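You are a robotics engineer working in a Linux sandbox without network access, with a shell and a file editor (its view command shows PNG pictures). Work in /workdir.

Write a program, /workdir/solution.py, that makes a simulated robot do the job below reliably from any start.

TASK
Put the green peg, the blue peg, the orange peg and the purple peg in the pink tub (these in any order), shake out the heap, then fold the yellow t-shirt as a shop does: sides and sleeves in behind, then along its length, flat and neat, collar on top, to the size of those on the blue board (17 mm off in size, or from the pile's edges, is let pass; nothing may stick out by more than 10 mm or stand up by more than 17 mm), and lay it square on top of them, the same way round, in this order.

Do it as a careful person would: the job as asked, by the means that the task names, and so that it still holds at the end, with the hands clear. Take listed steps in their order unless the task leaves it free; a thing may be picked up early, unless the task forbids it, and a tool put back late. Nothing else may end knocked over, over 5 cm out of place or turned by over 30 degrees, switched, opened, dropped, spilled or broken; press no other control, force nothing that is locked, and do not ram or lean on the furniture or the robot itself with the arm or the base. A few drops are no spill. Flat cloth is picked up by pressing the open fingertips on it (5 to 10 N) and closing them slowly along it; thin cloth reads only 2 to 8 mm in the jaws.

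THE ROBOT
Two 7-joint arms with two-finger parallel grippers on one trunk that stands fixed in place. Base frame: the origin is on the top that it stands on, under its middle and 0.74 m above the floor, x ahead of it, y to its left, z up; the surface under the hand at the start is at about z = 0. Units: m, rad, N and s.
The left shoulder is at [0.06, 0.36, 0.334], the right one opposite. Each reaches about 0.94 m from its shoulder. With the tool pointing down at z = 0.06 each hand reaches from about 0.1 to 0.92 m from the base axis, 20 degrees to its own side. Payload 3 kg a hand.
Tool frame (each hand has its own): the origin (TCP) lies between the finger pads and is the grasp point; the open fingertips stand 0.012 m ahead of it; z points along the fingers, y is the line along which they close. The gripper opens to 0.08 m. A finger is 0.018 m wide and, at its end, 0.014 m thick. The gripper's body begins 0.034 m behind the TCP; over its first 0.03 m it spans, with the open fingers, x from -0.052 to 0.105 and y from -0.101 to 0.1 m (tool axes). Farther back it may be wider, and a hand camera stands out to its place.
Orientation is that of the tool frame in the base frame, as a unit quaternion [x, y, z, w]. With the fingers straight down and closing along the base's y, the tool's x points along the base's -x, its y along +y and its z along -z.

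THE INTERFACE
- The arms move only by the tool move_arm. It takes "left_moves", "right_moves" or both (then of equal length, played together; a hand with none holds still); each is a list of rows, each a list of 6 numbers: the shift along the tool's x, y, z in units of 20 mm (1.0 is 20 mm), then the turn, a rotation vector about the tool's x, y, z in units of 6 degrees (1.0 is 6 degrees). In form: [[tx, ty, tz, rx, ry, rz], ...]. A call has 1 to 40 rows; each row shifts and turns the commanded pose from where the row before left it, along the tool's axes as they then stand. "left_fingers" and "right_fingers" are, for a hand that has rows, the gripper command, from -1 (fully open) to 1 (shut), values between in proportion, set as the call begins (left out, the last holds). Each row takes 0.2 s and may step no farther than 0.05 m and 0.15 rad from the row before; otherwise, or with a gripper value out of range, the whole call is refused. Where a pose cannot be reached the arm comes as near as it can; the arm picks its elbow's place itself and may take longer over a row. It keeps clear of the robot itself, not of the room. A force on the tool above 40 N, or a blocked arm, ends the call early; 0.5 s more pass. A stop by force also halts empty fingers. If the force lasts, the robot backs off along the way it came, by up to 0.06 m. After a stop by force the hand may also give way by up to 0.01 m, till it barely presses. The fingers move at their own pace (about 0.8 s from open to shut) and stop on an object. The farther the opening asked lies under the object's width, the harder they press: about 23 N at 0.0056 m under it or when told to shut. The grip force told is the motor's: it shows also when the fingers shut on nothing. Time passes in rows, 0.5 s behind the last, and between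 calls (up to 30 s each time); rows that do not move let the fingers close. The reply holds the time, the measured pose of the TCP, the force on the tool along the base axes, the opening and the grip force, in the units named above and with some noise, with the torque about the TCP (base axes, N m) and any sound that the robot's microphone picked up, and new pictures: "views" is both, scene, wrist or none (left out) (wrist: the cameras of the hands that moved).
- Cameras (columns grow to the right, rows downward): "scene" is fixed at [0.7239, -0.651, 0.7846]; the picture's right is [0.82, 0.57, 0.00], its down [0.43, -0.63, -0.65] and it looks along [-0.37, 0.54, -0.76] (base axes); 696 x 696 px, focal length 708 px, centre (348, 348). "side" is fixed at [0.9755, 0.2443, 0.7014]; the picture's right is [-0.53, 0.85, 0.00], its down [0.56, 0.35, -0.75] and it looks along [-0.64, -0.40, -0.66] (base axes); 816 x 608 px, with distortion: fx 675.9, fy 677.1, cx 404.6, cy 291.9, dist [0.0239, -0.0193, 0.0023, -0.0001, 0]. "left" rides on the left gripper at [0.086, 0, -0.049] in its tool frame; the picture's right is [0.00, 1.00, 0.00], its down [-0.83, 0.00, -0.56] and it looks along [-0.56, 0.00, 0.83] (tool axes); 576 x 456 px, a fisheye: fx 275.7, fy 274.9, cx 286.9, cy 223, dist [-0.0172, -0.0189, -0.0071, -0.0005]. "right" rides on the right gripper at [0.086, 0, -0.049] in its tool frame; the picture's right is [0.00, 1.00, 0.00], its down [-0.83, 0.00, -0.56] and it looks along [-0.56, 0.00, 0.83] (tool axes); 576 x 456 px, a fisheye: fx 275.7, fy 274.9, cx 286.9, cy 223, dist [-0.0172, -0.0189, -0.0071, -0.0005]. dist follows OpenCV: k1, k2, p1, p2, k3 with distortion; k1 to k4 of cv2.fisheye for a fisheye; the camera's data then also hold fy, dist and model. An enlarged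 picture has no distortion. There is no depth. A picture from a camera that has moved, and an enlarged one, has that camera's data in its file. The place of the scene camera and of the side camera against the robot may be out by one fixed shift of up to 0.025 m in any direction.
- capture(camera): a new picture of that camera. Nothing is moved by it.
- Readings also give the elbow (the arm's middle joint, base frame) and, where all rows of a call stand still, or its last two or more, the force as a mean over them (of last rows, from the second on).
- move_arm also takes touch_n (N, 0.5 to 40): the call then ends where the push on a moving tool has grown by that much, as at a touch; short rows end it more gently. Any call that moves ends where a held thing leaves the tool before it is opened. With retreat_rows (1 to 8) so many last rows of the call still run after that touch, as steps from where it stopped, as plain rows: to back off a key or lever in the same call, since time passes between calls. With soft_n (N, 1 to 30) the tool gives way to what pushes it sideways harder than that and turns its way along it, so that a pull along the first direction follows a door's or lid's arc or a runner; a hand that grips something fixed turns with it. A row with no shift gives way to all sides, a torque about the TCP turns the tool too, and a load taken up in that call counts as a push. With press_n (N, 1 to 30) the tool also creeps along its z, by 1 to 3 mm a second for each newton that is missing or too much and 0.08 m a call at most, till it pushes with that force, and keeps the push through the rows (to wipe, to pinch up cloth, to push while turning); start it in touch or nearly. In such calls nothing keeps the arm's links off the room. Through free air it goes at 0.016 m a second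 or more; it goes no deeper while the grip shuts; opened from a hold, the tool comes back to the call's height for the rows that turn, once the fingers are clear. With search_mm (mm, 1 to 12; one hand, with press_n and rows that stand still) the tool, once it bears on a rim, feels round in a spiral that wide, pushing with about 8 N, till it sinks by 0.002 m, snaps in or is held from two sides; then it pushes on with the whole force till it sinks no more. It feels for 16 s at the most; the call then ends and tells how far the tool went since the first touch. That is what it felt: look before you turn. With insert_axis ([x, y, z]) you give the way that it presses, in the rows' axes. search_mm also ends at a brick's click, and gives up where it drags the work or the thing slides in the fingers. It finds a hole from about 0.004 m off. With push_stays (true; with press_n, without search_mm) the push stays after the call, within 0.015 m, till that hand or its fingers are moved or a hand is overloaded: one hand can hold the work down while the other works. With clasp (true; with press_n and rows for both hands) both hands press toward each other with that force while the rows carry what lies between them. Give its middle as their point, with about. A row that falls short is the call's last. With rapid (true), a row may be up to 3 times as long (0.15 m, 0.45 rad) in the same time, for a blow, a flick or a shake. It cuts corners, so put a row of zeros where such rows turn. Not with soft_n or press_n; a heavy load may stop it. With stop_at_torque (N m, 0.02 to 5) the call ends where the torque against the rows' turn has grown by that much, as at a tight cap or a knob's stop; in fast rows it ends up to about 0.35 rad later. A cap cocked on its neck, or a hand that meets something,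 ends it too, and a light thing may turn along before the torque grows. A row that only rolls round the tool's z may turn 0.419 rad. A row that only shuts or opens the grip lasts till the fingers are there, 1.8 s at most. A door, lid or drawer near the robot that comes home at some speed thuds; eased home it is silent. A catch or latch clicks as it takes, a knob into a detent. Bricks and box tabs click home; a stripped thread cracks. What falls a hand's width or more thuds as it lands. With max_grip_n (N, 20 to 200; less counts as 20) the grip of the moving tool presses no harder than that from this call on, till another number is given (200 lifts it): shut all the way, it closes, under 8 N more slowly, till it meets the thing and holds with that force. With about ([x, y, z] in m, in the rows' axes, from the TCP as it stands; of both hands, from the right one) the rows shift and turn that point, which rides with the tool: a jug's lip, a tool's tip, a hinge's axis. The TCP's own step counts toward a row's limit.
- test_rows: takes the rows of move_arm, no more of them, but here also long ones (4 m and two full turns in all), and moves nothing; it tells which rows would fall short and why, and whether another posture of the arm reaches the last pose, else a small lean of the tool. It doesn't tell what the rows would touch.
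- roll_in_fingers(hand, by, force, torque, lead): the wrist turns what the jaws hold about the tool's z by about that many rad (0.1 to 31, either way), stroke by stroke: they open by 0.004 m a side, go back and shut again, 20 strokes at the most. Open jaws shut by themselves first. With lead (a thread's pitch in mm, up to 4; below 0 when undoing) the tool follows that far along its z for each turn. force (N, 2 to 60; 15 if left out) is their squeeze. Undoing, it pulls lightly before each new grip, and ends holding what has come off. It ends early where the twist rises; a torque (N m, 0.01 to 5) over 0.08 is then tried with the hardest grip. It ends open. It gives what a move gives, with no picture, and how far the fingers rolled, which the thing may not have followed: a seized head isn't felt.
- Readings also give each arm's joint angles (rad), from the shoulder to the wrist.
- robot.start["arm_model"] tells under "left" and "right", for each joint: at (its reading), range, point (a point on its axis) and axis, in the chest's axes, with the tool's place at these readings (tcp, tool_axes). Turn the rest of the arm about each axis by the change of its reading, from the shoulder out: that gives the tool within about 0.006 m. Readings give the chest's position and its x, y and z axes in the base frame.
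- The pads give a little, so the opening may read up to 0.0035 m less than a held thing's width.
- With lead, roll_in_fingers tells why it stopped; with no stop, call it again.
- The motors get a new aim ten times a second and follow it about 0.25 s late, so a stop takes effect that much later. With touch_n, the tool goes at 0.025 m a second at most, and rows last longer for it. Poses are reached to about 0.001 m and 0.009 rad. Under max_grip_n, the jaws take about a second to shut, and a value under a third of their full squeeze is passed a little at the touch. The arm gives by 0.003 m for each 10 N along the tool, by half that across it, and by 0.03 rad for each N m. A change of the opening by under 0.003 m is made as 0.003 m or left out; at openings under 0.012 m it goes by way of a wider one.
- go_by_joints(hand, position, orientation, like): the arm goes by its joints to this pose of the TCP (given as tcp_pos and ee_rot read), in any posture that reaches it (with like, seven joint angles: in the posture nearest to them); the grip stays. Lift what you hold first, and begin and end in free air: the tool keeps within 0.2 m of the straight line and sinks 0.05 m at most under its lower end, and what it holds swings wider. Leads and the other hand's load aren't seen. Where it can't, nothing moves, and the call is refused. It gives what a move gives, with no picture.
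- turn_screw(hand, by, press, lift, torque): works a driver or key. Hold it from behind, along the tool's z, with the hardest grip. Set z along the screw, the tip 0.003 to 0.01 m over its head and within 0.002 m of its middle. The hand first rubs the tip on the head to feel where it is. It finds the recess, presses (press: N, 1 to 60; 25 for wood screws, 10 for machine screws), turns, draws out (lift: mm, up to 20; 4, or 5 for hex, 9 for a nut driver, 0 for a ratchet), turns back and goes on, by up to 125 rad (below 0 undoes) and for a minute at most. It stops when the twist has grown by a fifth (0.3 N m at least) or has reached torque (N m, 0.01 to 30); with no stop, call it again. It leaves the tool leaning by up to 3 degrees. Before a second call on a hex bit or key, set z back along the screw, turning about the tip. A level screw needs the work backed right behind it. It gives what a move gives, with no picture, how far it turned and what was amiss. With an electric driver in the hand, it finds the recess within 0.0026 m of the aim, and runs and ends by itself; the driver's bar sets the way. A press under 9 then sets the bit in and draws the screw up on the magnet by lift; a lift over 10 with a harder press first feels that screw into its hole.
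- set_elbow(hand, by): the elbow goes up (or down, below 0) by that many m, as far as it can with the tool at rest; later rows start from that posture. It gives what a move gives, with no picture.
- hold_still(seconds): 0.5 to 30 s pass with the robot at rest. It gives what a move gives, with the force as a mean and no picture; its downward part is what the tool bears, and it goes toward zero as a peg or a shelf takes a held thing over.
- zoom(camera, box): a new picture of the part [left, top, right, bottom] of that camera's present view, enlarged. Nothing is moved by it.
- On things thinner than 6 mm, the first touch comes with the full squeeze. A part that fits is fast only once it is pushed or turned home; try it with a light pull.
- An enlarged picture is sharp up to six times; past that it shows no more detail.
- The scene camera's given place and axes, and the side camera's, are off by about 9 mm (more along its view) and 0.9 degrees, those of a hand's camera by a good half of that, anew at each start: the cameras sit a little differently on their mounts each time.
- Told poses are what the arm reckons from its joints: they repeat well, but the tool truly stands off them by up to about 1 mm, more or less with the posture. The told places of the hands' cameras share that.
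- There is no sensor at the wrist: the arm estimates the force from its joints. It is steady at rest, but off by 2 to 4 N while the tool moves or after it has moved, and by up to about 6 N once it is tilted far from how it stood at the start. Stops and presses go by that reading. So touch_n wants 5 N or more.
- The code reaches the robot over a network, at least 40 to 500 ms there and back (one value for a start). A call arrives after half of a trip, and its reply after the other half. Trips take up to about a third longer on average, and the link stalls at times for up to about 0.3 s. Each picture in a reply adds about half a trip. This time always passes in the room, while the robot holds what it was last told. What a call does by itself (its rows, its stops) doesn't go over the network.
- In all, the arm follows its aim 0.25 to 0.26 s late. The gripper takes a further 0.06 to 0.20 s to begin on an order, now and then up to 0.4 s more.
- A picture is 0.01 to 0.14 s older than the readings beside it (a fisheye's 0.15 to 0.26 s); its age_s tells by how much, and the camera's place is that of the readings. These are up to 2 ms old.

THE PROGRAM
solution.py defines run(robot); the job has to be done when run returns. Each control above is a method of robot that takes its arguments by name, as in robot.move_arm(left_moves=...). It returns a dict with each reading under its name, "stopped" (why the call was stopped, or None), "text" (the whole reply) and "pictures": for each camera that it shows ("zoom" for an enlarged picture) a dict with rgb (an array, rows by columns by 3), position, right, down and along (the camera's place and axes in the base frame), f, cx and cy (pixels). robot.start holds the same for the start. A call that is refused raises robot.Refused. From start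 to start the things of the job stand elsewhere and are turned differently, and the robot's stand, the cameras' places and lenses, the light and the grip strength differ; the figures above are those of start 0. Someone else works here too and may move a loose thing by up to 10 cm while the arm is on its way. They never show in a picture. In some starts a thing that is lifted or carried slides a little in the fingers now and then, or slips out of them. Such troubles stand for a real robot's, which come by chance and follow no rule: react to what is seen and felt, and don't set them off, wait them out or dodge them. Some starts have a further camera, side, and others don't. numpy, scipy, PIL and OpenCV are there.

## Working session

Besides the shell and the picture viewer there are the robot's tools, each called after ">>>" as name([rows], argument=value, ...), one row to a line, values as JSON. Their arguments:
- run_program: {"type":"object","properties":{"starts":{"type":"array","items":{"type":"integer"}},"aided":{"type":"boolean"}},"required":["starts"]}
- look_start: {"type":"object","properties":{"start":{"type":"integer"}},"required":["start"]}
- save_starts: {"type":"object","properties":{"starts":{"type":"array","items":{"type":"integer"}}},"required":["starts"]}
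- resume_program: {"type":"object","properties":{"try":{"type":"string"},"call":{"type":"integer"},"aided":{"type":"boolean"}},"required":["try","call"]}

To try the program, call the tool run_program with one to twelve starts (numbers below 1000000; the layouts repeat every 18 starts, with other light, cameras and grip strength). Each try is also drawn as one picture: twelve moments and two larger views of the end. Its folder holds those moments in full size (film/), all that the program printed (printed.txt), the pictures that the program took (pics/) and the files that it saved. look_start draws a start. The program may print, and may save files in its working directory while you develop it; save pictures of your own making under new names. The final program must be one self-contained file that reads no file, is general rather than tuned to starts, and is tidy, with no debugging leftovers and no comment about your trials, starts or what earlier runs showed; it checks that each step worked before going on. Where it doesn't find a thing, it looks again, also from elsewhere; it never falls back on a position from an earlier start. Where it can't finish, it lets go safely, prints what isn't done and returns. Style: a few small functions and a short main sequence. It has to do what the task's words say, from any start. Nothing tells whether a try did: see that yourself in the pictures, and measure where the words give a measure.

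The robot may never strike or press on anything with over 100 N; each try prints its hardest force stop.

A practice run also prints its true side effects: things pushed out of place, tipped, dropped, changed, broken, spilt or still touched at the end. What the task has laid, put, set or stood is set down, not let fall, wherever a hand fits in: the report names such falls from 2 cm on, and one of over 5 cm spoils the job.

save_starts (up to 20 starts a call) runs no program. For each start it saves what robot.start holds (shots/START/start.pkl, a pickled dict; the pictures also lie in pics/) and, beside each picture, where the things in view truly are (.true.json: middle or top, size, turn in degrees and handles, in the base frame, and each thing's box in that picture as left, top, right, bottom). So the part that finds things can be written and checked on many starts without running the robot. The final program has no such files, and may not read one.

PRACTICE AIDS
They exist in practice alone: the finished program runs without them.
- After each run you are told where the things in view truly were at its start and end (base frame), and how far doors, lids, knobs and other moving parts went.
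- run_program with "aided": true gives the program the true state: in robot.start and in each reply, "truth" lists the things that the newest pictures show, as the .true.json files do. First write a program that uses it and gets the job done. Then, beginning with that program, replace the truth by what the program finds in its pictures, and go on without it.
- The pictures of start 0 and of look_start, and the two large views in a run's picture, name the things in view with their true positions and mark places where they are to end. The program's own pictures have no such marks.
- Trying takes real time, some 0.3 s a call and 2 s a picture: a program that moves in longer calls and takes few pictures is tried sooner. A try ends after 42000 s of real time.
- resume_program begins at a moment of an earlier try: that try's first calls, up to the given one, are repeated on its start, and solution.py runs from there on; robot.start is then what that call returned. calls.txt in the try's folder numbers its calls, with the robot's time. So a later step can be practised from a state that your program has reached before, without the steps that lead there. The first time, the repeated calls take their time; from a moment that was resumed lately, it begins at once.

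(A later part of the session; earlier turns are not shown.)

```bash
cd /workdir; cat src/p3*.py src/p4*.py src/p5*.py
```

```text
# ---------------------------------------------------------------- the things on the table

def covered(views, grid, z, *colours):
    """The cells where some view shows one of the colours."""
    return np.any([opened(view.shows(grid, z, *colours) == 1, 1) for view in views], 0)


def agreed(views, grid, heights, *colours):
    """The cells that are seen, and where no view shows anything but these colours at any of the heights."""
    seen = np.array([view.shows(grid, z, *colours) for view in views for z in heights])
    return (seen == 1).any(0) & (seen != 0).all(0)


def inside(grid, middle, size, yaw):
    return (abs((grid - middle) @ heading(np.array([yaw, yaw + 90])).T) < np.asarray(size) / 2).all(-1)


def hull(mask):
    return cv2.fillConvexPoly(np.zeros(mask.shape, "u1"), cv2.convexHull(cv2.findNonZero(mask.astype("u1"))), 1) > 0


class Table:
    """Where cloth may lie, and how high things stand."""

    def __init__(self, views, pile=None):
        seen = np.array([view.shows(TABLE, 0, "table", "yellow") for view in views])
        top = inside(TABLE, *box_round(TABLE[blobs(opened((seen == 1).sum(0) > 0.4 * (seen >= 0).sum(0), 4))[0]]))
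        bare = closed(covered(views, TABLE, 0, "table", "yellow") & top, 5)
        tall = opened(~bare & ~covered(views, TABLE, 0.045, "table", "yellow") & top, 6)
        self.room = (ndimage.distance_transform_edt(bare) - ndimage.distance_transform_edt(~bare)) * 0.003
        self.height = np.zeros(bare.shape)
        if pile:
            tall &= ~inside(TABLE, pile.middle, pile.size + 0.07, pile.yaw)
            self.add(inside(TABLE, pile.middle, pile.size + 0.03, pile.yaw), 0.008)
            self.add(inside(TABLE, pile.middle, pile.size, pile.yaw), pile.top)
        self.add(cv2.dilate(tall.astype("u1"), disc(2)) > 0, 0.062)

    def add(self, mask, top):
        """Enter a thing of some height, with a steep slope round it."""
        if mask.any():
            self.height = np.maximum(self.height, top - 0.009 * ndimage.distance_transform_edt(~mask))

    @staticmethod
    def read(layer, points):
        return ndimage.map_coordinates(layer, np.moveaxis(points[..., :2] - TABLE[0, 0], -1, 0) / 0.003, order=1, mode="nearest")

    def headroom(self, poses):
        """How far a gripper stays over what is under it."""
        points = on_tool(poses, UNDERSIDE)
        return (points[..., 2] - self.read(self.height, points)).min(1)


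def find_tub(views, grid=TABLE):
    """The tub's middle and the bearing of a side."""
    for blob in blobs(opened(closed(covered(views, grid, 0.03, "pink"), 2), 4), 500)[:1]:
        near = grid_about(grid[blob].mean(0), 0.13)
        layers = [view.shows(near, z, "pink") for view in views for z in (0.012, 0.052)]
        outlines = [blobs(opened(closed(layer == 1, 2), 3), 1500)[:1]
                    for layer in layers if not np.isnan(layer[norm(near - near[65, 65]) < 0.08]).any()]
        outlines = [hull(found[0]) for found in outlines if found]
        if outlines:
            body = np.mean(outlines, 0) > 0.8
            if body.any():
                middle, size, yaw = box_round(near[body])
                if 0.085 < size[1] and size[0] < 0.135:
                    return middle, yaw
    return None


class Pile:
    """The folded shirts: middle, size (length, width), top, and the bearing from collar to fold."""

    top = 0.052

    def __init__(self, views, before=None):
        boards = [box_round(TABLE[blob]) for blob in blobs(closed(covered(views, TABLE, 0.008, "board"), 5), 300)]
        boards = [board for board in boards if 0.22 < board[1][0] < 0.32 and 0.18 < board[1][1] < 0.27]
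        if not boards and not before:
            raise Trouble("the blue board isn't in sight")
        middle, size, yaw = boards[0] if boards else (before.middle, before.size + 0.025, before.yaw)
        grid = grid_about(middle, size / 2 + 0.01, yaw)
        views = [view for view in views if not np.isnan(view.shows(grid, 0.04, "table")).any()]
        if not views:
            raise Trouble("the pile isn't in full view")
        view = min(views, key=lambda view: norm(view.mount()[0][:2] - middle))
        shirts = blobs(opened(view.shows(grid, 0.04, "table", "board") == 0, 5))[0]
        spread = grid[shirts] @ heading(np.array([yaw, yaw + 90])).T
        low, high = np.percentile(spread, [0.3, 99.7], 0)
        self.middle, self.size = (low + high) / 2 @ heading(np.array([yaw, yaw + 90])), high - low
        face = view.sample(view.grey, grid_about(self.middle, self.size / 2 * [0.8, 0.6], yaw), 0.048)
        seams = np.nan_to_num(cv2.GaussianBlur(face, (0, 0), 1) - cv2.GaussianBlur(face, (0, 0), 4)) ** 2
        first, last = seams[:len(seams) // 3].mean(), seams[-len(seams) // 3:].mean()
        self.yaw = wrap(near(yaw, before.yaw) if before else yaw if first > last else yaw + 180)
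        # The outline leaves out the collar's points and the rounding of the sides.
        self.middle, self.size = self.middle - 0.0055 * heading(self.yaw), self.size + [0.012, 0.008]


# ---------------------------------------------------------------- the workplace

Plan = namedtuple("Plan", "ways lack cost")
SURVEY = [{"left": ((0.36, 0.22, 0.70), 0, 18), "right": ((0.36, -0.30, 0.70), 0, 18)},
          {"left": ((0.42, 0.52, 0.50), 20, 22), "right": ((0.46, 0.00, 0.36), 30, 15)},
          {"left": ((0.46, 0.02, 0.36), -30, 15), "right": ((0.33, -0.46, 0.45), -20, 22)},
          {"left": ((0.62, 0.12, 0.42), -180, 20), "right": ((0.46, -0.50, 0.42), 90, 18)},
          {"left": ((0.44, 0.40, 0.45), -90, 12), "right": ((0.66, -0.16, 0.42), 180, 20)}]


def margins(table, paths):
    """For each step of the hands' paths, how far it is from each thing that limits it."""
    limits = [(arms_apart(paths) - 0.008) / 3] if len(paths) == 2 else []
    for hand, poses in paths.items():
        limits += [reach_margin(hand, poses), body_margin(poses), table.headroom(poses)]
    return np.stack(limits, -1)


def tilted(table, ways, grasps, spare):
    """Tilt the waypoints as little and as smoothly as lets the arms reach them and keep clear.

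    Grasps tells, by waypoint, how firmly its yaw, pitch and roll are held."""
    poses = np.stack(list(ways.values()), 1)
    count, size = len(poses), 3 * len(ways)
    blend = np.array([np.interp(np.arange(0, count - 0.9, 0.5), range(count), row) for row in np.eye(count)]).T
    samples = np.einsum("sn,nhk->shk", blend, poses)
    held = np.tile([0.06, 0.025, 0.025], (count, len(ways)))
    for index, firmness in grasps.items():
        held[index] = np.ravel([np.broadcast_to(value, len(ways)) for value in firmness], "F")
    smooth = np.diff(np.eye(count), axis=0) * 0.004 / (0.015 + norm(np.diff(poses[:, 0, :3], axis=0)))[:, None]
    stiffness = np.vstack([np.diag(held.ravel()), np.kron(smooth, np.eye(size))])

    def lacks(tilts, probes=np.zeros((1, size))):
        probed = np.tile(samples, (len(probes), 1, 1))
        probed[..., 3:] += (blend @ tilts.reshape(count, size) + probes[:, None]).reshape(len(probed), -1, 3)
        return 1000 * (spare - margins(table, dict(zip(ways, probed.swapaxes(0, 1))))).clip(0).reshape(len(probes), len(blend), -1)

    def slopes(tilts):
        probed = lacks(tilts, 0.2 * np.eye(size + 1, size))
        return np.vstack([np.einsum("vsk,sn->sknv", (probed[:-1] - probed[-1]) / 0.2, blend).reshape(-1, tilts.size), stiffness])

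    fit = least_squares(lambda tilts: np.r_[lacks(tilts).ravel(), stiffness @ tilts], np.zeros(count * size), slopes,
                        x_scale=15, ftol=1e-3, max_nfev=60)
    poses[..., 3:] += fit.x.reshape(count, -1, 3)
    return Plan(dict(zip(ways, poses.swapaxes(0, 1))), max(lacks(fit.x).max() / 1000 - spare, 0), fit.cost)


def fitted(table, ways, grasps, spare=0.005):
    """Plans, the best first, for either way round of each hand on waypoints that fix only the line of closing."""
    turned = {}
    for hand, way in ways.items():
        both = [np.array(way), np.array(way) * [1, 1, 1, 1, -1, -1] + [0, 0, 0, 180, 0, 0]]
        both = [way - [0, 0, 0, 360 * np.round(wrist_turn(hand, way).mean() / 360), 0, 0] for way in both]
        turns = [abs(wrist_turn(hand, way)).max() for way in both]
        turned[hand] = [both[i] for i in np.argsort(turns) if turns[i] <= max(175, min(turns))]
    plans = [tilted(table, dict(zip(ways, choice)), grasps, spare) for choice in itertools.product(*turned.values())]
    return sorted(plans, key=lambda plan: round(plan.cost))


def either_hand(table, way, grasps):
    """Plans for one hand or the other, the one with the most to spare first."""
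    return sorted((plan for hand in HANDS for plan in fitted(table, {hand: way}, grasps)), key=lambda plan: (
        round(plan.cost), -min(reach_margin(hand, poses).min() for hand, poses in plan.ways.items())))


class Work:
    """The arms, the cameras, and what is known of the table."""

    def __init__(self, robot):
        self.robot, self.arms, self.eyes, self.pile = robot, Arms(robot), Eyes(), None

    @property
    def table(self):
        return self.arms.table

    def survey(self, stations):
        """Pictures from both hands at each station."""
        views = []
        for station in stations:
            self.arms.travel({hand: camera_at(hand, *place) for hand, place in station.items()}, views="wrist")
            views += [self.eyes.view(self.arms.state, hand) for hand in HANDS]
        return views

    def go(self, goals, **options):
        """Take these hands to their goals, and the other one out of the way."""
        self.arms.travel({**PARK, **goals}, **options)

    def look(self, middle, half=0.3, z=0.5):
        """An enlarged picture from over a place."""
        stands = [(hand, camera_at(hand, np.r_[middle + 0.03 * heading(yaw), z], yaw))
                  for hand in sorted(HANDS, key=lambda hand: abs(norm(middle - SHOULDER[hand][:2]) - 0.45))
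                  for yaw in bearing(middle - SHOULDER[hand][:2]) + np.array([0, -30, 30, -60, 60, -90, 90])]
        hand, pose = max(stands, key=lambda stand: margins(self.table, {
            hand: pose[None] for hand, pose in [*PARK.items(), stand]}).min().clip(None, 0.02))
        self.go({hand: pose}, views="wrist")
        view = self.eyes.view(self.arms.state, hand)
        rim = view.pixels(np.c_[middle + half * heading(np.arange(0, 360, 15)), np.zeros(24)])
        rim = rim[rim[:, 0] > 0]
        box = [*np.floor(rim.min(0)).astype(int).tolist(), *np.ceil(rim.max(0)).astype(int).tolist()]
        return View(self.eyes, hand, self.robot.zoom(camera=hand, box=box)["pictures"]["zoom"], view.tool)

    def let_go(self):
        """Set what the hands hold down on a free place near by, open them, and raise them."""
        arms = self.arms
        held = {hand: arms.pose(hand) for hand in HANDS if arms.holds(hand)}
        with suppress(Trouble):
            if held and self.table and min(pose[2] for pose in held.values()) > 0.035:
                middle, free = np.mean(list(held.values()), 0), TABLE[self.table.room > 0.7 * self.table.room.max()]
                shift, z = free[np.argmin(norm(free - middle[:2]))] - middle[:2], max(middle[2], TRAVEL_Z)
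                over = {hand: pose_at(pose[:2] + shift, z, *pose[3:]) for hand, pose in held.items()}
                arms.follow({hand: [raised(held[hand], z), pose, raised(pose, 0.05)] for hand, pose in over.items()})
                arms.follow({hand: [raised(pose, 0.021)] for hand, pose in over.items()}, touch_n=8)
        for hand in held:
            with suppress(Trouble):
                arms.follow({hand: [arms.pose(hand)] * 3}, opening=0.035)
        for hand in HANDS:
            with suppress(Trouble):
                if arms.pose(hand)[2] < TRAVEL_Z - 0.01:
                    arms.follow({hand: [raised(arms.pose(hand), TRAVEL_Z)]})

    def ready(self, plan, opening):
        """Go to a plan's beginning; gives how far the arms would fall short from there."""
        try:
            self.go({hand: way[0] for hand, way in plan.ways.items()}, opening=opening)
        except Trouble:
            return 1
        self.arms.raise_elbows(plan.ways)
        return self.arms.shortfall(plan.ways)

    def approach(self, plans, opening):
        """Go to the beginning of the first plan that has room and is in reach, else of the nearest miss; gives its ways."""
        tight, tried = [], []
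        for plan in plans:
            if plan.lack > 0.002:
                tight.append(plan)
            elif len(tried) < 4:
                tried.append((self.ready(plan, opening), plan))
                if tried[-1][0] < 0.004:
                    return plan.ways
        for plan in sorted((plan for plan in tight if plan.lack < 0.025), key=lambda plan: plan.lack)[:3]:
            tried.append((self.ready(plan, opening), plan))
            if tried[-1][0] < 0.004:
                return plan.ways
        shortfall, plan = min(tried, key=lambda entry: entry[0], default=(1, None))
        if shortfall > 0.03 or plan is not tried[-1][1] and self.ready(plan, opening) > 0.03:
            raise Trouble("there is no room for the hands")
        return plan.ways


# ---------------------------------------------------------------- the pegs

PEGS = ("green", "blue", "orange", "purple")


def sightings_of(views, colour):
    """The sightings (view, middle, bearing) of a peg at the place that most views agree on."""
    found = [(view, *peg) for view in views for peg in pegs_in(view, colour, TABLE)]
    groups = [[other for other in found if norm(other[1] - one[1]) < 0.03] for one in reversed(found)]
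    return max(groups, key=len, default=[])


def loose_pegs(views):
    """Middle and bearing of each peg on the table, from the nearest view."""
    seen = {colour: sightings_of(views, colour) for colour in PEGS}
    return {colour: min(found, key=lambda s: norm(s[0].mount()[0][:2] - s[1]))[1:] for colour, found in seen.items() if found}


def peg_way(work, peg, tub, slot):
    """The hand that does it best, and its way: over the peg, at it, up, high over the tub, and just over it."""
    (middle, along), (centre, side) = peg, tub
    across = side + 45 + 90 * (slot // 2)
    place, plans = centre + heading(across) * (0.016, -0.016)[slot % 2], []
    for yaw in sorted(along + (across - 90 - along) % 180 - np.array([0, 180]), key=lambda yaw: abs(yaw - along)):
        way = [pose_at(middle, z, along) for z in (0.09, 0.018, 0.11)] + [pose_at(place, z, yaw) for z in (0.26, 0.078)]
        plans += either_hand(work.table, way, {0: (2, 0.04, 0.05), 1: (2, 0.04, 0.1), 4: (2, 0.04, 0.2)})
        if plans[0].cost < 0.5:
            break
    (hand, way), = min(plans, key=lambda plan: round(plan.cost)).ways.items()
    way[1, 2] += 0.025 * abs(np.sin(np.radians(way[1, 5])))
    return hand, way


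def close_look(view, colour, peg):
    """Where a peg lies in a view from close by; glare may leave only its shape to go by."""
    found = pegs_in(view, colour, grid_about(peg[0], 0.17))
    if not found and not np.nanmean(view.shows(grid_about(peg[0], [0.028, 0.006], peg[1]), PEG_Z, "table")) < 0.5:
        raise Trouble(f"the {colour} peg has gone from its place")
    return found[0] if found else peg


def take_peg(work, colour, peg, tub, slot):
    """Look at a peg from close by and pick it up; gives the hand and its way."""
    arms = work.arms
    for _ in range(3):
        hand, way = peg_way(work, peg, tub, slot)
        work.go({hand: way[0]}, opening=0.04, views="wrist")
        seen = close_look(work.eyes.view(arms.state, hand), colour, peg)
        shift, turn, peg = seen[0] - peg[0], near(seen[1], peg[1]) - peg[1], seen
        if norm(shift) < 0.012 and abs(turn) < 15:
            break
    else:
        raise Trouble(f"the {colour} peg doesn't lie still")
    way[:3] += [*shift, 0, turn, 0, 0]
    arms.follow({hand: [way[0], raised(way[1], 0.04)]})
    arms.follow({hand: [way[1]]}, touch_n=10)
    if arms.pose(hand)[2] > way[1, 2] + 0.006:
        raise Trouble(f"something is in the way of the {colour} peg")
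    arms.shut({hand: (0, 0)})
    if not 0.012 < arms.opening(hand) < 0.024:
        raise Trouble(f"the {colour} peg isn't in the fingers")
    return hand, way


def tub_under(work, hand, way, tub):
    """Follow a way to over the tub and look at it, from higher up if it isn't there."""
    for lead in (way, [raised(way[-1], 0.45)]):
        work.arms.follow({hand: [*lead, lead[-1]]}, views="wrist")
        seen = find_tub([work.eyes.view(work.arms.state, hand)], grid_about(tub[0], 0.25))
        if seen:
            return seen[0], tub[1] + wrap(4 * (seen[1] - tub[1])) / 4
    raise Trouble("the tub has gone from its place")


def put_peg(work, colour, peg, tub, slot):
    """Move one peg into the tub; gives where the tub was seen."""
    arms = work.arms
    hand, way = take_peg(work, colour, peg, tub, slot)
    seen = tub_under(work, hand, way[2:4], tub)
    over = way[4] + [*(seen[0] - tub[0]), 0, seen[1] - tub[1], 0, 0]
    work.table.add(inside(TABLE, seen[0], 0.12, seen[1]), 0.057)
    arms.follow({hand: [raised(over, 0.12), over]})
    if arms.opening(hand) < 0.012:
        raise Trouble(f"the {colour} peg has slipped out")
    arms.play(interpolate({hand: [arms.pose(hand), raised(over, (0.03, 0.042)[slot // 2])]}), touch_n=8)
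    if arms.pose(hand)[2] > 0.06:
        raise Trouble("the tub has gone from its place")
    arms.play(interpolate({hand: [arms.pose(hand)] * 5 + [raised(over, 0.12)]}), opening=arms.opening(hand) + 0.008)
    return seen


def put_pegs_away(work):
    """Put the pegs in the tub; gives the last views of the table, and the pegs that are not in."""
    views = work.survey(SURVEY)
    work.eyes.calibrate([(view, colour, middle) for colour in PEGS for view, middle, _ in sightings_of(views, colour)])
    placed, loose, order = set(), loose_pegs(views), list(PEGS)
    for _ in range(7):
        work.arms.table, tub = Table(views), find_tub(views)
        for colour in [colour for colour in order if colour in loose and tub]:
            try:
                tub = put_peg(work, colour, loose[colour], tub, len(placed))
                placed.add(colour)
            except Trouble as trouble:
                print(f"Looking again: {trouble}.")
                order.sort(key=colour.__eq__)
                work.let_go()
                break
        views = work.survey(SURVEY[2::-1] if len(placed) == len(PEGS) else SURVEY[::-1])
        loose = loose_pegs(views)
        placed -= set(loose)
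        if not loose and tub:
            break
    return views, [colour for colour in PEGS if colour not in placed]
```

```bash
cd /workdir; cat src/p6*.py
```

```text
# ---------------------------------------------------------------- seeing the shirt

K = dict(e1=0.014, e2=0.0, flare=0.008, w_hem=-0.016, w_sh=-0.013, gap=0.05, len_gap=0.055, length=0.002, lift=0.185, twist=38,
         lay_z=0.033, drag_z=0.1, bite=0.026, set_z=0.028, thick=0.0015, sweep=0.035, first=0)


class Outline:
    """The shirt as it lies, measured along an axis from collar to hem and across it to the left."""

    def __init__(self, view, middle, yaw, z=0.005):
        grid = grid_about(middle, 0.34, yaw)
        yellow = view.shows(grid, z, "yellow")
        found = blobs(opened(yellow == 1, 1), 1500)
        if not found:
            raise Trouble("the shirt isn't in sight")
        cloth = ndimage.binary_fill_holes(closed(found[0], 3))
        rim = cv2.dilate(np.pad(cloth, 2).astype("u1"), disc(2)) > 0
        self.whole = not np.isnan(np.pad(yellow, 2, constant_values=np.nan)[rim]).any()
        self.front_up = (opened(view.shows(grid, z, "blue", "board") == 1, 1) & cloth).sum() * CELL ** 2 > 0.001
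        self.points = grid[cloth]
        self.middle = self.points.mean(0)
        self.turn_to(yaw)

    def turn_to(self, yaw):
        self.yaw, self.axes = yaw, heading(np.array([yaw, yaw + 90]))
        self.along, self.across = self.axes @ self.points.T

    def place(self, along, across):
        return np.array([along, across]) @ self.axes

    def ends(self, across, width=0.012):
        """Where the cloth begins and ends along the axis, on a line beside it."""
        band = self.along[abs(self.across - across) < width / 2]
        if len(band) == 0:
            raise Trouble("the shirt isn't as it was laid")
        return np.array([band.min(), band.max()])

    def sides(self, first, last):
        """The right and left edges at each centimetre between two distances from the hem."""
        hem = np.percentile(self.along, 99.5)
        bands = [self.across[abs(hem - self.along - station) < 0.003] for station in np.arange(first, last, 0.01)]
        if min(map(len, bands)) == 0:
            raise Trouble("the shirt isn't as it was laid")
        return np.array([[band.min(), band.max()] for band in bands])

    def square_up(self, first, last, weights=(0.5, 0.5)):
        """Turn the axis along the side edges between two distances from the hem; gives the edges."""
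        for _ in range(2):
            edge = self.sides(first, last) @ weights
            self.turn_to(self.yaw - np.degrees(np.arctan(np.polyfit(np.arange(len(edge)) * 0.01, edge, 1)[0])))
        return np.median(self.sides(first, last), 0)

    def hem(self, yaw):
        """The right and left corners of a square end that faces about toward yaw, or None."""
        for _ in range(3):
            right, left = (self.points[np.argmax(self.points @ heading(yaw + turn))] for turn in (-45, 45))
            span, yaw = norm(left - right), bearing(left - right) - 90
        along, across = heading(np.array([yaw, yaw + 90])) @ (self.points - (left + right) / 2).T
        end = (along > -0.07) & (along < -0.01)
        filled = (end & (abs(across) < span / 2 - 0.01)).sum() * CELL ** 2 / (0.06 * (span - 0.02))
        square = filled > 0.9 and along.max() < 0.025 and abs(across[end]).max() < span / 2 + 0.03
        return (right, left) if square and 0.14 < span < 0.345 else None

    def tip(self, yaw, radius=0.035):
        """The middle of the cloth round its farthest point in a direction."""
        farthest = self.points[np.argmax(self.points @ heading(yaw))]
        return self.points[norm(self.points - farthest) < radius].mean(0)

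    def long_axis(self):
        """The bearing of the shirt's long axis, toward the left arm."""
        yaw = bearing(np.linalg.eigh(np.cov(self.points.T))[1][:, 1])
        return near(yaw, bearing(SHOULDER["left"][:2] - self.middle) + 10)


def see_shirt(work, middle, yaw):
    """The shirt's outline from right over it; looks all over the table if it isn't near the middle given."""
    for _ in range(4):
        try:
            shirt = Outline(work.look(middle), middle, yaw)
            if shirt.whole and norm(shirt.middle - middle) < 0.12:
                return shirt
            middle = shirt.middle
        except Trouble:
            middle = shirt_place(work.survey(SURVEY[2::-1]))
    raise Trouble("the shirt isn't in full view")


def see_pile(work):
    work.pile = Pile([work.look(work.pile.middle, 0.2, 0.42)], work.pile)
    return work.pile


def shirt_place(views):
    found = blobs(covered(views, TABLE, 0.02, "yellow"), 1000)
    if not found:
        raise Trouble("the shirt isn't in sight")
    return TABLE[found[0]].mean(0)


# ---------------------------------------------------------------- handling cloth

PINCH_Z = 0.0125
SIDES = {"left": 1, "right": -1}
PINCH = {1: (2, 0.04, 20)}


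def check_hold(arms, hands):
    if not all(arms.holds(hand) and arms.opening(hand) < 0.03 for hand in hands):
        raise Trouble("the cloth isn't in the fingers")


def pinching(point, yaw, pitch=0.0, roll=0.0):
    """Waypoints over a point of the cloth and on it."""
    return [pose_at(point, z, yaw, pitch, roll) for z in (0.1, PINCH_Z)]


def nip(arms, poses, gap, thickness, shifts):
    """Press the open fingertips on the cloth and shut them; again, wider and harder, if layers are missed."""
    for hand, pose in poses.items():
        pitch = np.radians(pose[4])
        stiffer = np.interp(norm(pose[:2] - SHOULDER[hand][:2]), [0.3, 0.5], [0.001, 0])
        pose[2] += 0.012 * (np.cos(pitch) - 1) + 0.009 * abs(np.sin(pitch)) + stiffer
    arms.follow({hand: [raised(pose, pose[2] + rise) for rise in (0.03, 0.012, 0.005, 0.002, 0)] for hand, pose in poses.items()})
    arms.shut(shifts, max_grip_n=25)
    for more in (1, 2):
        thin = {hand: pose for hand, pose in poses.items() if arms.opening(hand) < thickness}
        if thin:
            arms.follow({hand: [*np.linspace(arms.pose(hand), pose, 5), raised(pose, pose[2] - 0.001 * more)]
                         for hand, pose in thin.items()}, opening=gap + 0.008 * more)
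            arms.shut({hand: shifts[hand] for hand in thin})
    check_hold(arms, poses)


def pinch(work, plans, gap, thickness=0.0006):
    """Pinch the cloth as the first fit plan begins; gives the rest of its ways.

    Where a way goes on at the same height, the hand makes that step as it shuts, and so scoops up an edge."""
    ways = work.approach(plans, gap)
    shifts = {hand: (way[2] - way[1])[:2] * (way[2, 2] == way[1, 2]) for hand, way in ways.items()}
    nip(work.arms, {hand: way[1].copy() for hand, way in ways.items()}, gap, thickness, shifts)
    return part(ways, 3 if np.any(list(shifts.values())) else 2)


def leaning(yaw, toward, lean):
    """Yaw, pitch and roll of a hand whose body leans toward a bearing."""
    return np.r_[yaw, lean * heading(yaw - toward)]


def laying(end, travel, drop, yaw, z, lean=25.0, stroke=0.045):
    """Waypoints that lay cloth which hangs by drop so that the fingers finish at end, stroke it, and rise."""
    way = [pose_at(end - heading(travel) * (h - z), h, yaw) for h in np.linspace(drop, 0.06, 3 if drop > 0.2 else 2)]
    beyond, tilt = end + stroke * heading(travel), leaning(yaw, travel, lean)
    return way + [pose_at(end, z, *tilt), pose_at(beyond, z, *tilt), pose_at(beyond, 0.12, yaw)]


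def lay_down(arms, ways, opening=0.016):
    """Follow the ways to the third last waypoint, open there, and stroke the held edge flat on the way out."""
    arms.follow(part(ways, 0, -2), step=0.04)
    arms.follow({hand: [way[-3]] * 2 + [*np.linspace(way[-3], way[-2], 5), way[-2] + [0, 0, 0.03, 0, 0, 0], way[-1]]
                 for hand, way in ways.items()}, opening=opening)


def shake(arms, yaw):
    """Flick what hangs between the hands to and fro."""
    offsets = [np.r_[out * heading(yaw), up, 0, 0, 0] for out, up in
               ((0.055, 0.045), (-0.045, 0), (0.055, 0.045), (-0.045, 0), (0.035, 0.04), (0, 0), (0, 0))]
    arms.play({hand: arms.pose(hand) + offsets for hand in HANDS}, rapid=True)
    check_hold(arms, HANDS)


# ---------------------------------------------------------------- shaking out

Site = namedtuple("Site", "hem yaw middle")
# A t-shirt's rough outline, from the middle of its hem, and where the hands will work on it.
SHIRT = np.array([[along, side * across] for side in (1, -1) for along, across in
                  [(0, 0), (0, 0.08), (0, 0.156), (-0.06, 0.156), (-0.12, 0.156), (-0.18, 0.156), (-0.27, 0.2),
                   (-0.33, 0.2), (-0.39, 0.125), (-0.44, 0.055), (-0.15, 0.06), (-0.3, 0.08)]])
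STANCES = [((-0.44, 0.14, 0.5), (-0.44, -0.14, 0.5)), ((0, 0.14, 0.02), (0, -0.14, 0.02)),
           ((0, 0.09, 0.02), (-0.395, 0.09, 0.02)), ((0, -0.09, 0.02), (-0.395, -0.09, 0.02))]


def choose_site(table):
    """The place with the most room for the flat shirt, in reach of both hands."""
    hems, best = TABLE[::3, ::3][table.room[::3, ::3] > 0.01], []
    for yaw in range(-10, 91, 5):
        axes = heading(np.array([yaw, yaw + 90]))
        score = table.read(table.room, hems[:, None] + SHIRT @ axes).min(1).clip(None, 0.06)
        top = np.argsort(-score)[:400]
        for stance in STANCES:
            poses = {hand: np.c_[hems[top] + place[:2] @ axes, np.tile([place[2], 0, 0, 0], (len(top), 1))]
                     for hand, place in zip(HANDS, np.array(stance))}
            for hand, pose in poses.items():
                pose[:, 3] = bearing(pose[:, :2] - SHOULDER[hand][:2]) + WRIST_MIDDLE[hand]
                score[top] = np.min([score[top], reach_margin(hand, pose) + 0.03, norm(pose[:, :2]) - 0.15], 0)
            score[top] = np.minimum(score[top], arms_apart(poses) + 0.03)
        best.append((score[top].max(), yaw, hems[top[score[top].argmax()]]))
    _, yaw, hem = max(best, key=lambda entry: entry[0])
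    return Site(hem, yaw, hem - 0.22 * heading(yaw))


def pull_out(work, heap, site):
    """Draw the heap's end toward the left hand; gives where the heap's middle then lies."""
    yaw = heap.long_axis()
    tip, tail = heap.tip(yaw), heap.tip(yaw + 180)
    ends = grid_about(tip, 0.3, cell=0.01).reshape(-1, 2)
    ends = ends[(abs(norm(ends - tip) - 0.24) < 0.02) & (norm(ends - tail) > min(0.35, norm(tip - tail) + 0.2))]
    score = [work.table.read(work.table.room, tip + (ends - tip) * share) - 0.05 for share in (0.5, 0.75, 1)]
    for hand in HANDS:
        out = norm(ends - SHOULDER[hand][:2])
        score += [0.76 - out, out - 0.27]
    end = ends[np.argmax(np.min(score, 0))]
    drawn = yaw + wrap(bearing(end - heap.middle) - yaw)
    way = [*pinching(tip, yaw), pose_at(tip, 0.06, yaw), pose_at((tip + end) / 2, 0.12, (yaw + drawn) / 2),
           *laying(end, drawn, 0.06, drawn, 0.024, 0, 0.03)[1:]]
    lay_down(work.arms, pinch(work, either_hand(work.table, way, PINCH), 0.05), 0.04)
    return (end + tail) / 2


def two_ends(shirt):
    """For each hand, the end of the shirt on its side."""
    return {hand: shirt.tip(shirt.long_axis() + 90 - 90 * side) for hand, side in SIDES.items()}


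def spread(work, drawn, site):
    """Lift the shirt by its two ends, stretch it, shake it, and lay it down toward the robot."""
    arms, ways, (along, across) = work.arms, {}, heading(np.array([site.yaw, site.yaw + 90]))
    start, yaw = site.yaw + 90 + wrap(drawn.long_axis() - site.yaw - 90), site.yaw + 90
    for (hand, side), tip in zip(SIDES.items(), two_ends(drawn).values()):
        held = site.hem - 0.13 * along + side * 0.165 * across
        ways[hand] = [*pinching(tip, start), pose_at(tip, 0.2, start),
                      pose_at(0.7 * tip + 0.3 * held, 0.42, 0.7 * start + 0.3 * yaw), pose_at(held, 0.42 - 0.015 * side, yaw),
                      *(pose_at(site.hem + out * along + side * wide * across, z, yaw) for out, wide, z in
                        ((0, 0.23, 0.33 - 0.015 * side), (-0.17, 0.21, 0.17), (-0.33, 0.17, 0.04), (-0.33, 0.17, 0.04), (-0.33, 0.17, 0.13)))]
    ways = pinch(work, fitted(work.table, ways, PINCH), 0.05)
    arms.follow(part(ways, 0, 3))
    check_hold(arms, HANDS)
    arms.follow({hand: [way[2] + np.r_[SIDES[hand] * 0.05 * across, 0, 0, 0, 0]] for hand, way in ways.items()})
    arms.follow({hand: [way[2] + np.r_[SIDES[hand] * 0.085 * across, 0, 0, 0, 0]] for hand, way in ways.items()}, step=0.01, touch_n=5)
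    span = (arms.pose("left") - arms.pose("right"))[:2] @ across - 0.015
    for hand, way in ways.items():
        out = SIDES[hand] * (way[2:, :2] - site.hem) @ across
        way[2:, :2] += np.outer(SIDES[hand] * (np.minimum(np.r_[span, out[1:]], span / 2) - out), across)
    arms.follow(part(ways, 2, 3))
    shake(arms, site.yaw)
    lay_down(arms, part(ways, 3), 0.05)
    return site.middle + 0.03 * along


def lay_flat(work, shirt, site):
    """Lift the shirt by its hem's corners, shake it, and lay it out with the collar toward the robot."""
    arms, ways, grips = work.arms, {}, {}
    right, left = shirt.hem(site.yaw)
    shirt.turn_to(site.yaw + wrap(bearing(left - right) - 90 - site.yaw))
    for (hand, side), corner in zip(SIDES.items(), (left, right)):
        across = corner @ shirt.axes[1] - side * 0.016
        grips[hand] = shirt.place(shirt.ends(across)[1] - 0.005, across)
    span, along = norm(grips["left"] - grips["right"]) - 0.003, heading(site.yaw)
    for hand, side in SIDES.items():
        end = site.hem + side * heading(site.yaw + 90) * span / 2 - 0.026 * along
        ways[hand] = [*pinching(grips[hand], shirt.yaw + 90), pose_at(grips[hand] - 0.12 * shirt.axes[0], 0.25, shirt.yaw + 90),
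                      pose_at(end - 0.3 * along, 0.5, site.yaw + 90), *laying(end, site.yaw, 0.47, site.yaw + 90, 0.023)]
    ways = pinch(work, fitted(work.table, ways, PINCH), 0.045)
    arms.follow(part(ways, 0, 2))
    shake(arms, site.yaw)
    lay_down(arms, part(ways, 2))
    return site.middle


# ---------------------------------------------------------------- folding

def side_plans(table, shirt, side, at_hem, at_shoulder, beyond):
    """Plans that lift the shirt on a line along it, so that its side hangs, and lay it back with the side underneath.

    The line is laid a little beyond where it lay, which draws the body taut."""
    grips = {"left": shirt.place(shirt.ends(at_hem)[1] - 0.014, at_hem),
             "right": shirt.place(shirt.ends(at_shoulder)[0] + 0.02, at_shoulder)}
    out = side * shirt.axes[1]
    return fitted(table, {hand: [*pinching(grip, shirt.yaw), pose_at(grip - 0.015 * out, 0.06, shirt.yaw),
                                 *laying(grip + beyond * out, shirt.yaw + 90 * side, 0.16, shirt.yaw, 0.026)]
                          for hand, grip in grips.items()}, PINCH)


def fold_first_side(work, shirt, site):
    """Fold the side that has more room, and draw the shirt that way if the other side needs it."""
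    middle, half, options = shirt.square_up(0.03, 0.2).mean(), work.pile.size[1] / 2 - 0.007, []
    for shift, side in itertools.product((0, 0.015, 0.03), (1, -1)):
        first = side_plans(work.table, shirt, side, middle + side * (half - K["flare"]), middle + side * half, K["e1"] + shift)
        moved = copy.copy(shirt)
        moved.points = shirt.points + side * (shift + 0.015) * shirt.axes[1]
        moved.turn_to(shirt.yaw)
        line = middle + side * (shift + 0.015 - half)
        options.append((max(first[0].lack, side_plans(work.table, moved, -side, line, line, K["e2"])[0].lack), first))
        if options[-1][0] < 0.002:
            break
    lay_down(work.arms, pinch(work, min(options, key=lambda option: round(option[0], 3))[1], K["gap"], 0.0029))
    return shirt.middle


def fold_second_side(work, shirt, site):
    """Fold the side whose sleeve still shows, to the width of the pile."""
    body, chest = np.median(shirt.sides(0.03, 0.2), 0), shirt.sides(0.27, 0.35)
    side = 1 if chest[:, 1].max() - body[1] > body[0] - chest[:, 0].min() else -1
    done = (1 - side) // 2
    shirt.square_up(0.01, 0.39, np.eye(2)[done])
    at_hem, at_shoulder = (np.median(shirt.sides(first, first + 0.06)[:, done]) for first in (0.02, 0.33))
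    plans = side_plans(work.table, shirt, side, at_hem + side * (work.pile.size[1] + K["w_hem"]), at_shoulder + side * (work.pile.size[1] + K["w_sh"]), K["e2"])
    lay_down(work.arms, pinch(work, plans, K["gap"], 0.0029))
    return shirt.middle


def length_plans(table, strip, pile):
    """Plans that lift the strip on the line of its last fold till its ends barely touch, and lay it over its hem.

    The hands lean outward as they lift, which keeps the sides tucked in. The shirt ends beside the pile, a hand away."""
    right, left = strip.square_up(0.03, 0.38)
    line, (along, across) = np.percentile(strip.along, 0.02) + pile.size[0] + K["length"], strip.axes
    from_hem = np.percentile(strip.along, 99.5) - line
    edges = np.median(strip.sides(from_hem - 0.02, from_hem + 0.02), 0)
    run = 0.21 + 1.6 * (0.2 - K["lift"])
    abreast = (strip.place(line, (left + right) / 2) - pile.middle) @ heading(pile.yaw) + run - 0.085
    crowded = np.clip(left + 0.125 - pile.middle @ across + abs(heading(pile.yaw - strip.yaw)[::-1]) @ pile.size / 2, 0, 0.04)
    firm = {1: (2, 0.1, 20), **dict.fromkeys((3, 4), (0.3, 0.1, 0.1)), **dict.fromkeys((6, 7), (0.3, 0.04, 0.1))}
    plans = []
    for aside, back in itertools.product(np.unique([0, crowded / 2, crowded])[::-1], np.unique(np.clip([abreast, 0.11], 0.04, 0.11))):
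        ways = {}
        for (hand, side), edge in zip(SIDES.items(), edges[::-1]):
            grip = strip.place(line, edge - side * 0.015)
            top = grip - back * along - aside * across
            stations = [(grip, 0.1, 17), (grip, PINCH_Z, 17), (grip, 0.06, 24), (top, K["lift"], K["twist"]),
                        *((top + ahead * along, z, lean) for ahead, z, lean in (
                            (run - 0.16, K["lift"] - 0.005, K["twist"]), (run - 0.04, 0.06, 28), (run, K["lay_z"], 18),
                            (run + 0.04, K["lay_z"], 18), (run + 0.04, 0.12, 18)))]
            ways[hand] = [pose_at(point, z, *leaning(strip.yaw + 90, strip.yaw + 90 * side, lean)) for point, z, lean in stations]
        plans += [plan._replace(cost=plan.cost + 100 * (crowded - aside)) for plan in fitted(table, ways, firm)]
        if min(plan.cost for plan in plans) < 2 + 100 * (crowded - aside):
            break
    return sorted(plans, key=lambda plan: plan.cost)


def fold_length(work, strip, site):
    """Fold the strip along its length, the hem's half underneath."""
    ways = pinch(work, length_plans(work.table, strip, work.pile), K["len_gap"], 0.004)
    lay_down(work.arms, ways, 0.02)
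    return np.mean([way[-3, :2] for way in ways.values()], 0) - 0.085 * strip.axes[0]


def stack_plans(table, packet, pile, gap):
    """Plans that take the folded shirt by the edge toward the pile and draw it up onto it, the rest trailing.

    The hands take that edge's two ends; where the right one doesn't reach, the left one takes its middle."""
    right, left = packet.square_up(0.03, 0.17)
    middle = np.array([np.percentile(packet.along, [0.02, 99.5]).mean(), (left + right) / 2])
    shoulder, fold = packet.ends(left - 0.022)
    turn, start = wrap(pile.yaw - packet.yaw), packet.place(*middle)
    sideways = (pile.middle - start) @ heading(pile.yaw + 90) * heading(pile.yaw + 90)

    def way(grip, outward):
        def at(share, z, out=0.004):
            early = min(1, share / 0.6)
            yaw = packet.yaw + early * turn
            centre = start + share * sideways + early * (pile.middle - start - sideways)
            return pose_at(centre + (grip - middle) @ heading(np.array([yaw, yaw + 90])) + out * heading(yaw + outward), z, yaw + outward + 90)

        low, high, down = PINCH_Z + K["thick"], K["drag_z"], pile.top + K["set_z"]
        return [at(0, 0.1, gap / 2), at(0, low, gap / 2), at(0, low), at(0.03, 0.04), at(0.25, high), at(0.6, high),
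                at(0.85, (high + down) / 2), at(1, down), at(1, down, K["sweep"]), at(0.75, TRAVEL_Z, K["sweep"])]

    firm = {1: (2, 0.1, 20), 2: (2, 0.1, 20), **dict.fromkeys((7, 8), (0.15, 0.04, 0.04))}
    if norm(pile.middle - SHOULDER["right"][:2]) > 0.85:
        return fitted(table, {"left": way((middle[0], left - K["bite"]), 90)}, firm)
    plans = []
    for grip, outward in [((fold - 0.022, left - K["bite"]), 90), *(((fold - K["bite"], left - inset), 0) for inset in (0.04, 0.06, 0.08))][K["first"]:]:
        plans += fitted(table, {"left": way(grip, outward), "right": way((shoulder + K["bite"], left - 0.022), 180)}, firm)
        if min(plan.cost for plan in plans) < 25:
            break
    return sorted(plans, key=lambda plan: plan.cost)


def stack(work, packet, site):
    """Draw the folded shirt onto the pile."""
    gap = K["bite"] + 0.02
    lay_down(work.arms, pinch(work, stack_plans(work.table, packet, see_pile(work), gap), gap, 0.003), 0.02)
    return work.pile.middle


def next_step(shirt, site):
    """What the shirt needs next, going by how it lies."""
    hem = shirt.hem(site.yaw)
    if hem and shirt.front_up and abs(wrap(bearing(hem[1] - hem[0]) - 90 - site.yaw)) < 25:
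        length, width = np.ptp(shirt.along), np.ptp(shirt.square_up(0.03, 0.17))
        for shortest, narrowest, widest, step in ((0.415, 0.29, 0.34, fold_first_side), (0.415, 0.215, 0.28, fold_second_side),
                                                  (0.415, 0.15, 0.215, fold_length), (0.2, 0.15, 0.23, stack)):
            if 0 < length - shortest < 0.075 and narrowest < width <= widest:
                return step
    if hem and norm(hem[1] - hem[0]) > 0.265:
        return lay_flat
    ends = two_ends(shirt)
    in_reach = all(norm(end - SHOULDER[hand][:2]) < 0.82 for hand, end in ends.items())
    return spread if in_reach and norm(ends["left"] - ends["right"]) > 0.27 else pull_out


def faults(work):
    """What is amiss with the shirt as it lies on the pile."""
    pile = work.pile
    shirt = Outline(work.look(pile.middle, 0.2, 0.42), pile.middle, pile.yaw, pile.top + 0.016)
    edges = np.percentile([shirt.along, shirt.across], [0.02, 99.98], 1) - shirt.axes @ pile.middle
    size, off = abs(edges[1] - edges[0] - pile.size).max(), abs(edges - np.outer([-0.5, 0.5], pile.size)).max()
    return [text for text, amiss in ((f"the shirt is {1000 * size:.0f} mm off the size of the others", size > 0.017),
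                                     (f"the shirt lies {1000 * off:.0f} mm off the pile's edges", off > 0.017),
                                     ("the shirt's front isn't on top", not shirt.front_up)) if amiss]


def fold_shirt(work, views):
    """Look at the shirt and do what it needs next, till it is on the pile; gives what is amiss."""
    work.pile = Pile(views)
    work.arms.table = Table(views, work.pile)
    site, middle = choose_site(work.table), shirt_place(views)
    see_pile(work)
    for _ in range(K.get("rounds", 12)):
        try:
            shirt = see_shirt(work, middle, site.yaw)
            step = next_step(shirt, site)
            middle = step(work, shirt, site)
            if step is stack:
                return faults(work)
        except Trouble as trouble:
            print(f"Looking again: {trouble}.")
            work.let_go()
    return ["the shirt isn't folded and on the pile"]


def run(robot):
    work, undone = Work(robot), []
    try:
        views, left_out = put_pegs_away(work)
        undone += [f"the {colour} peg isn't in the tub" for colour in left_out]
        undone += fold_shirt(work, views)
    except (Trouble, robot.Refused) as trouble:
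        undone.append(f"the job was broken off: {trouble}")
        work.let_go()
    with suppress(Trouble):
        work.go({})
    print("Not done: " + "; ".join(undone) + "." if undone else "Done.")
```

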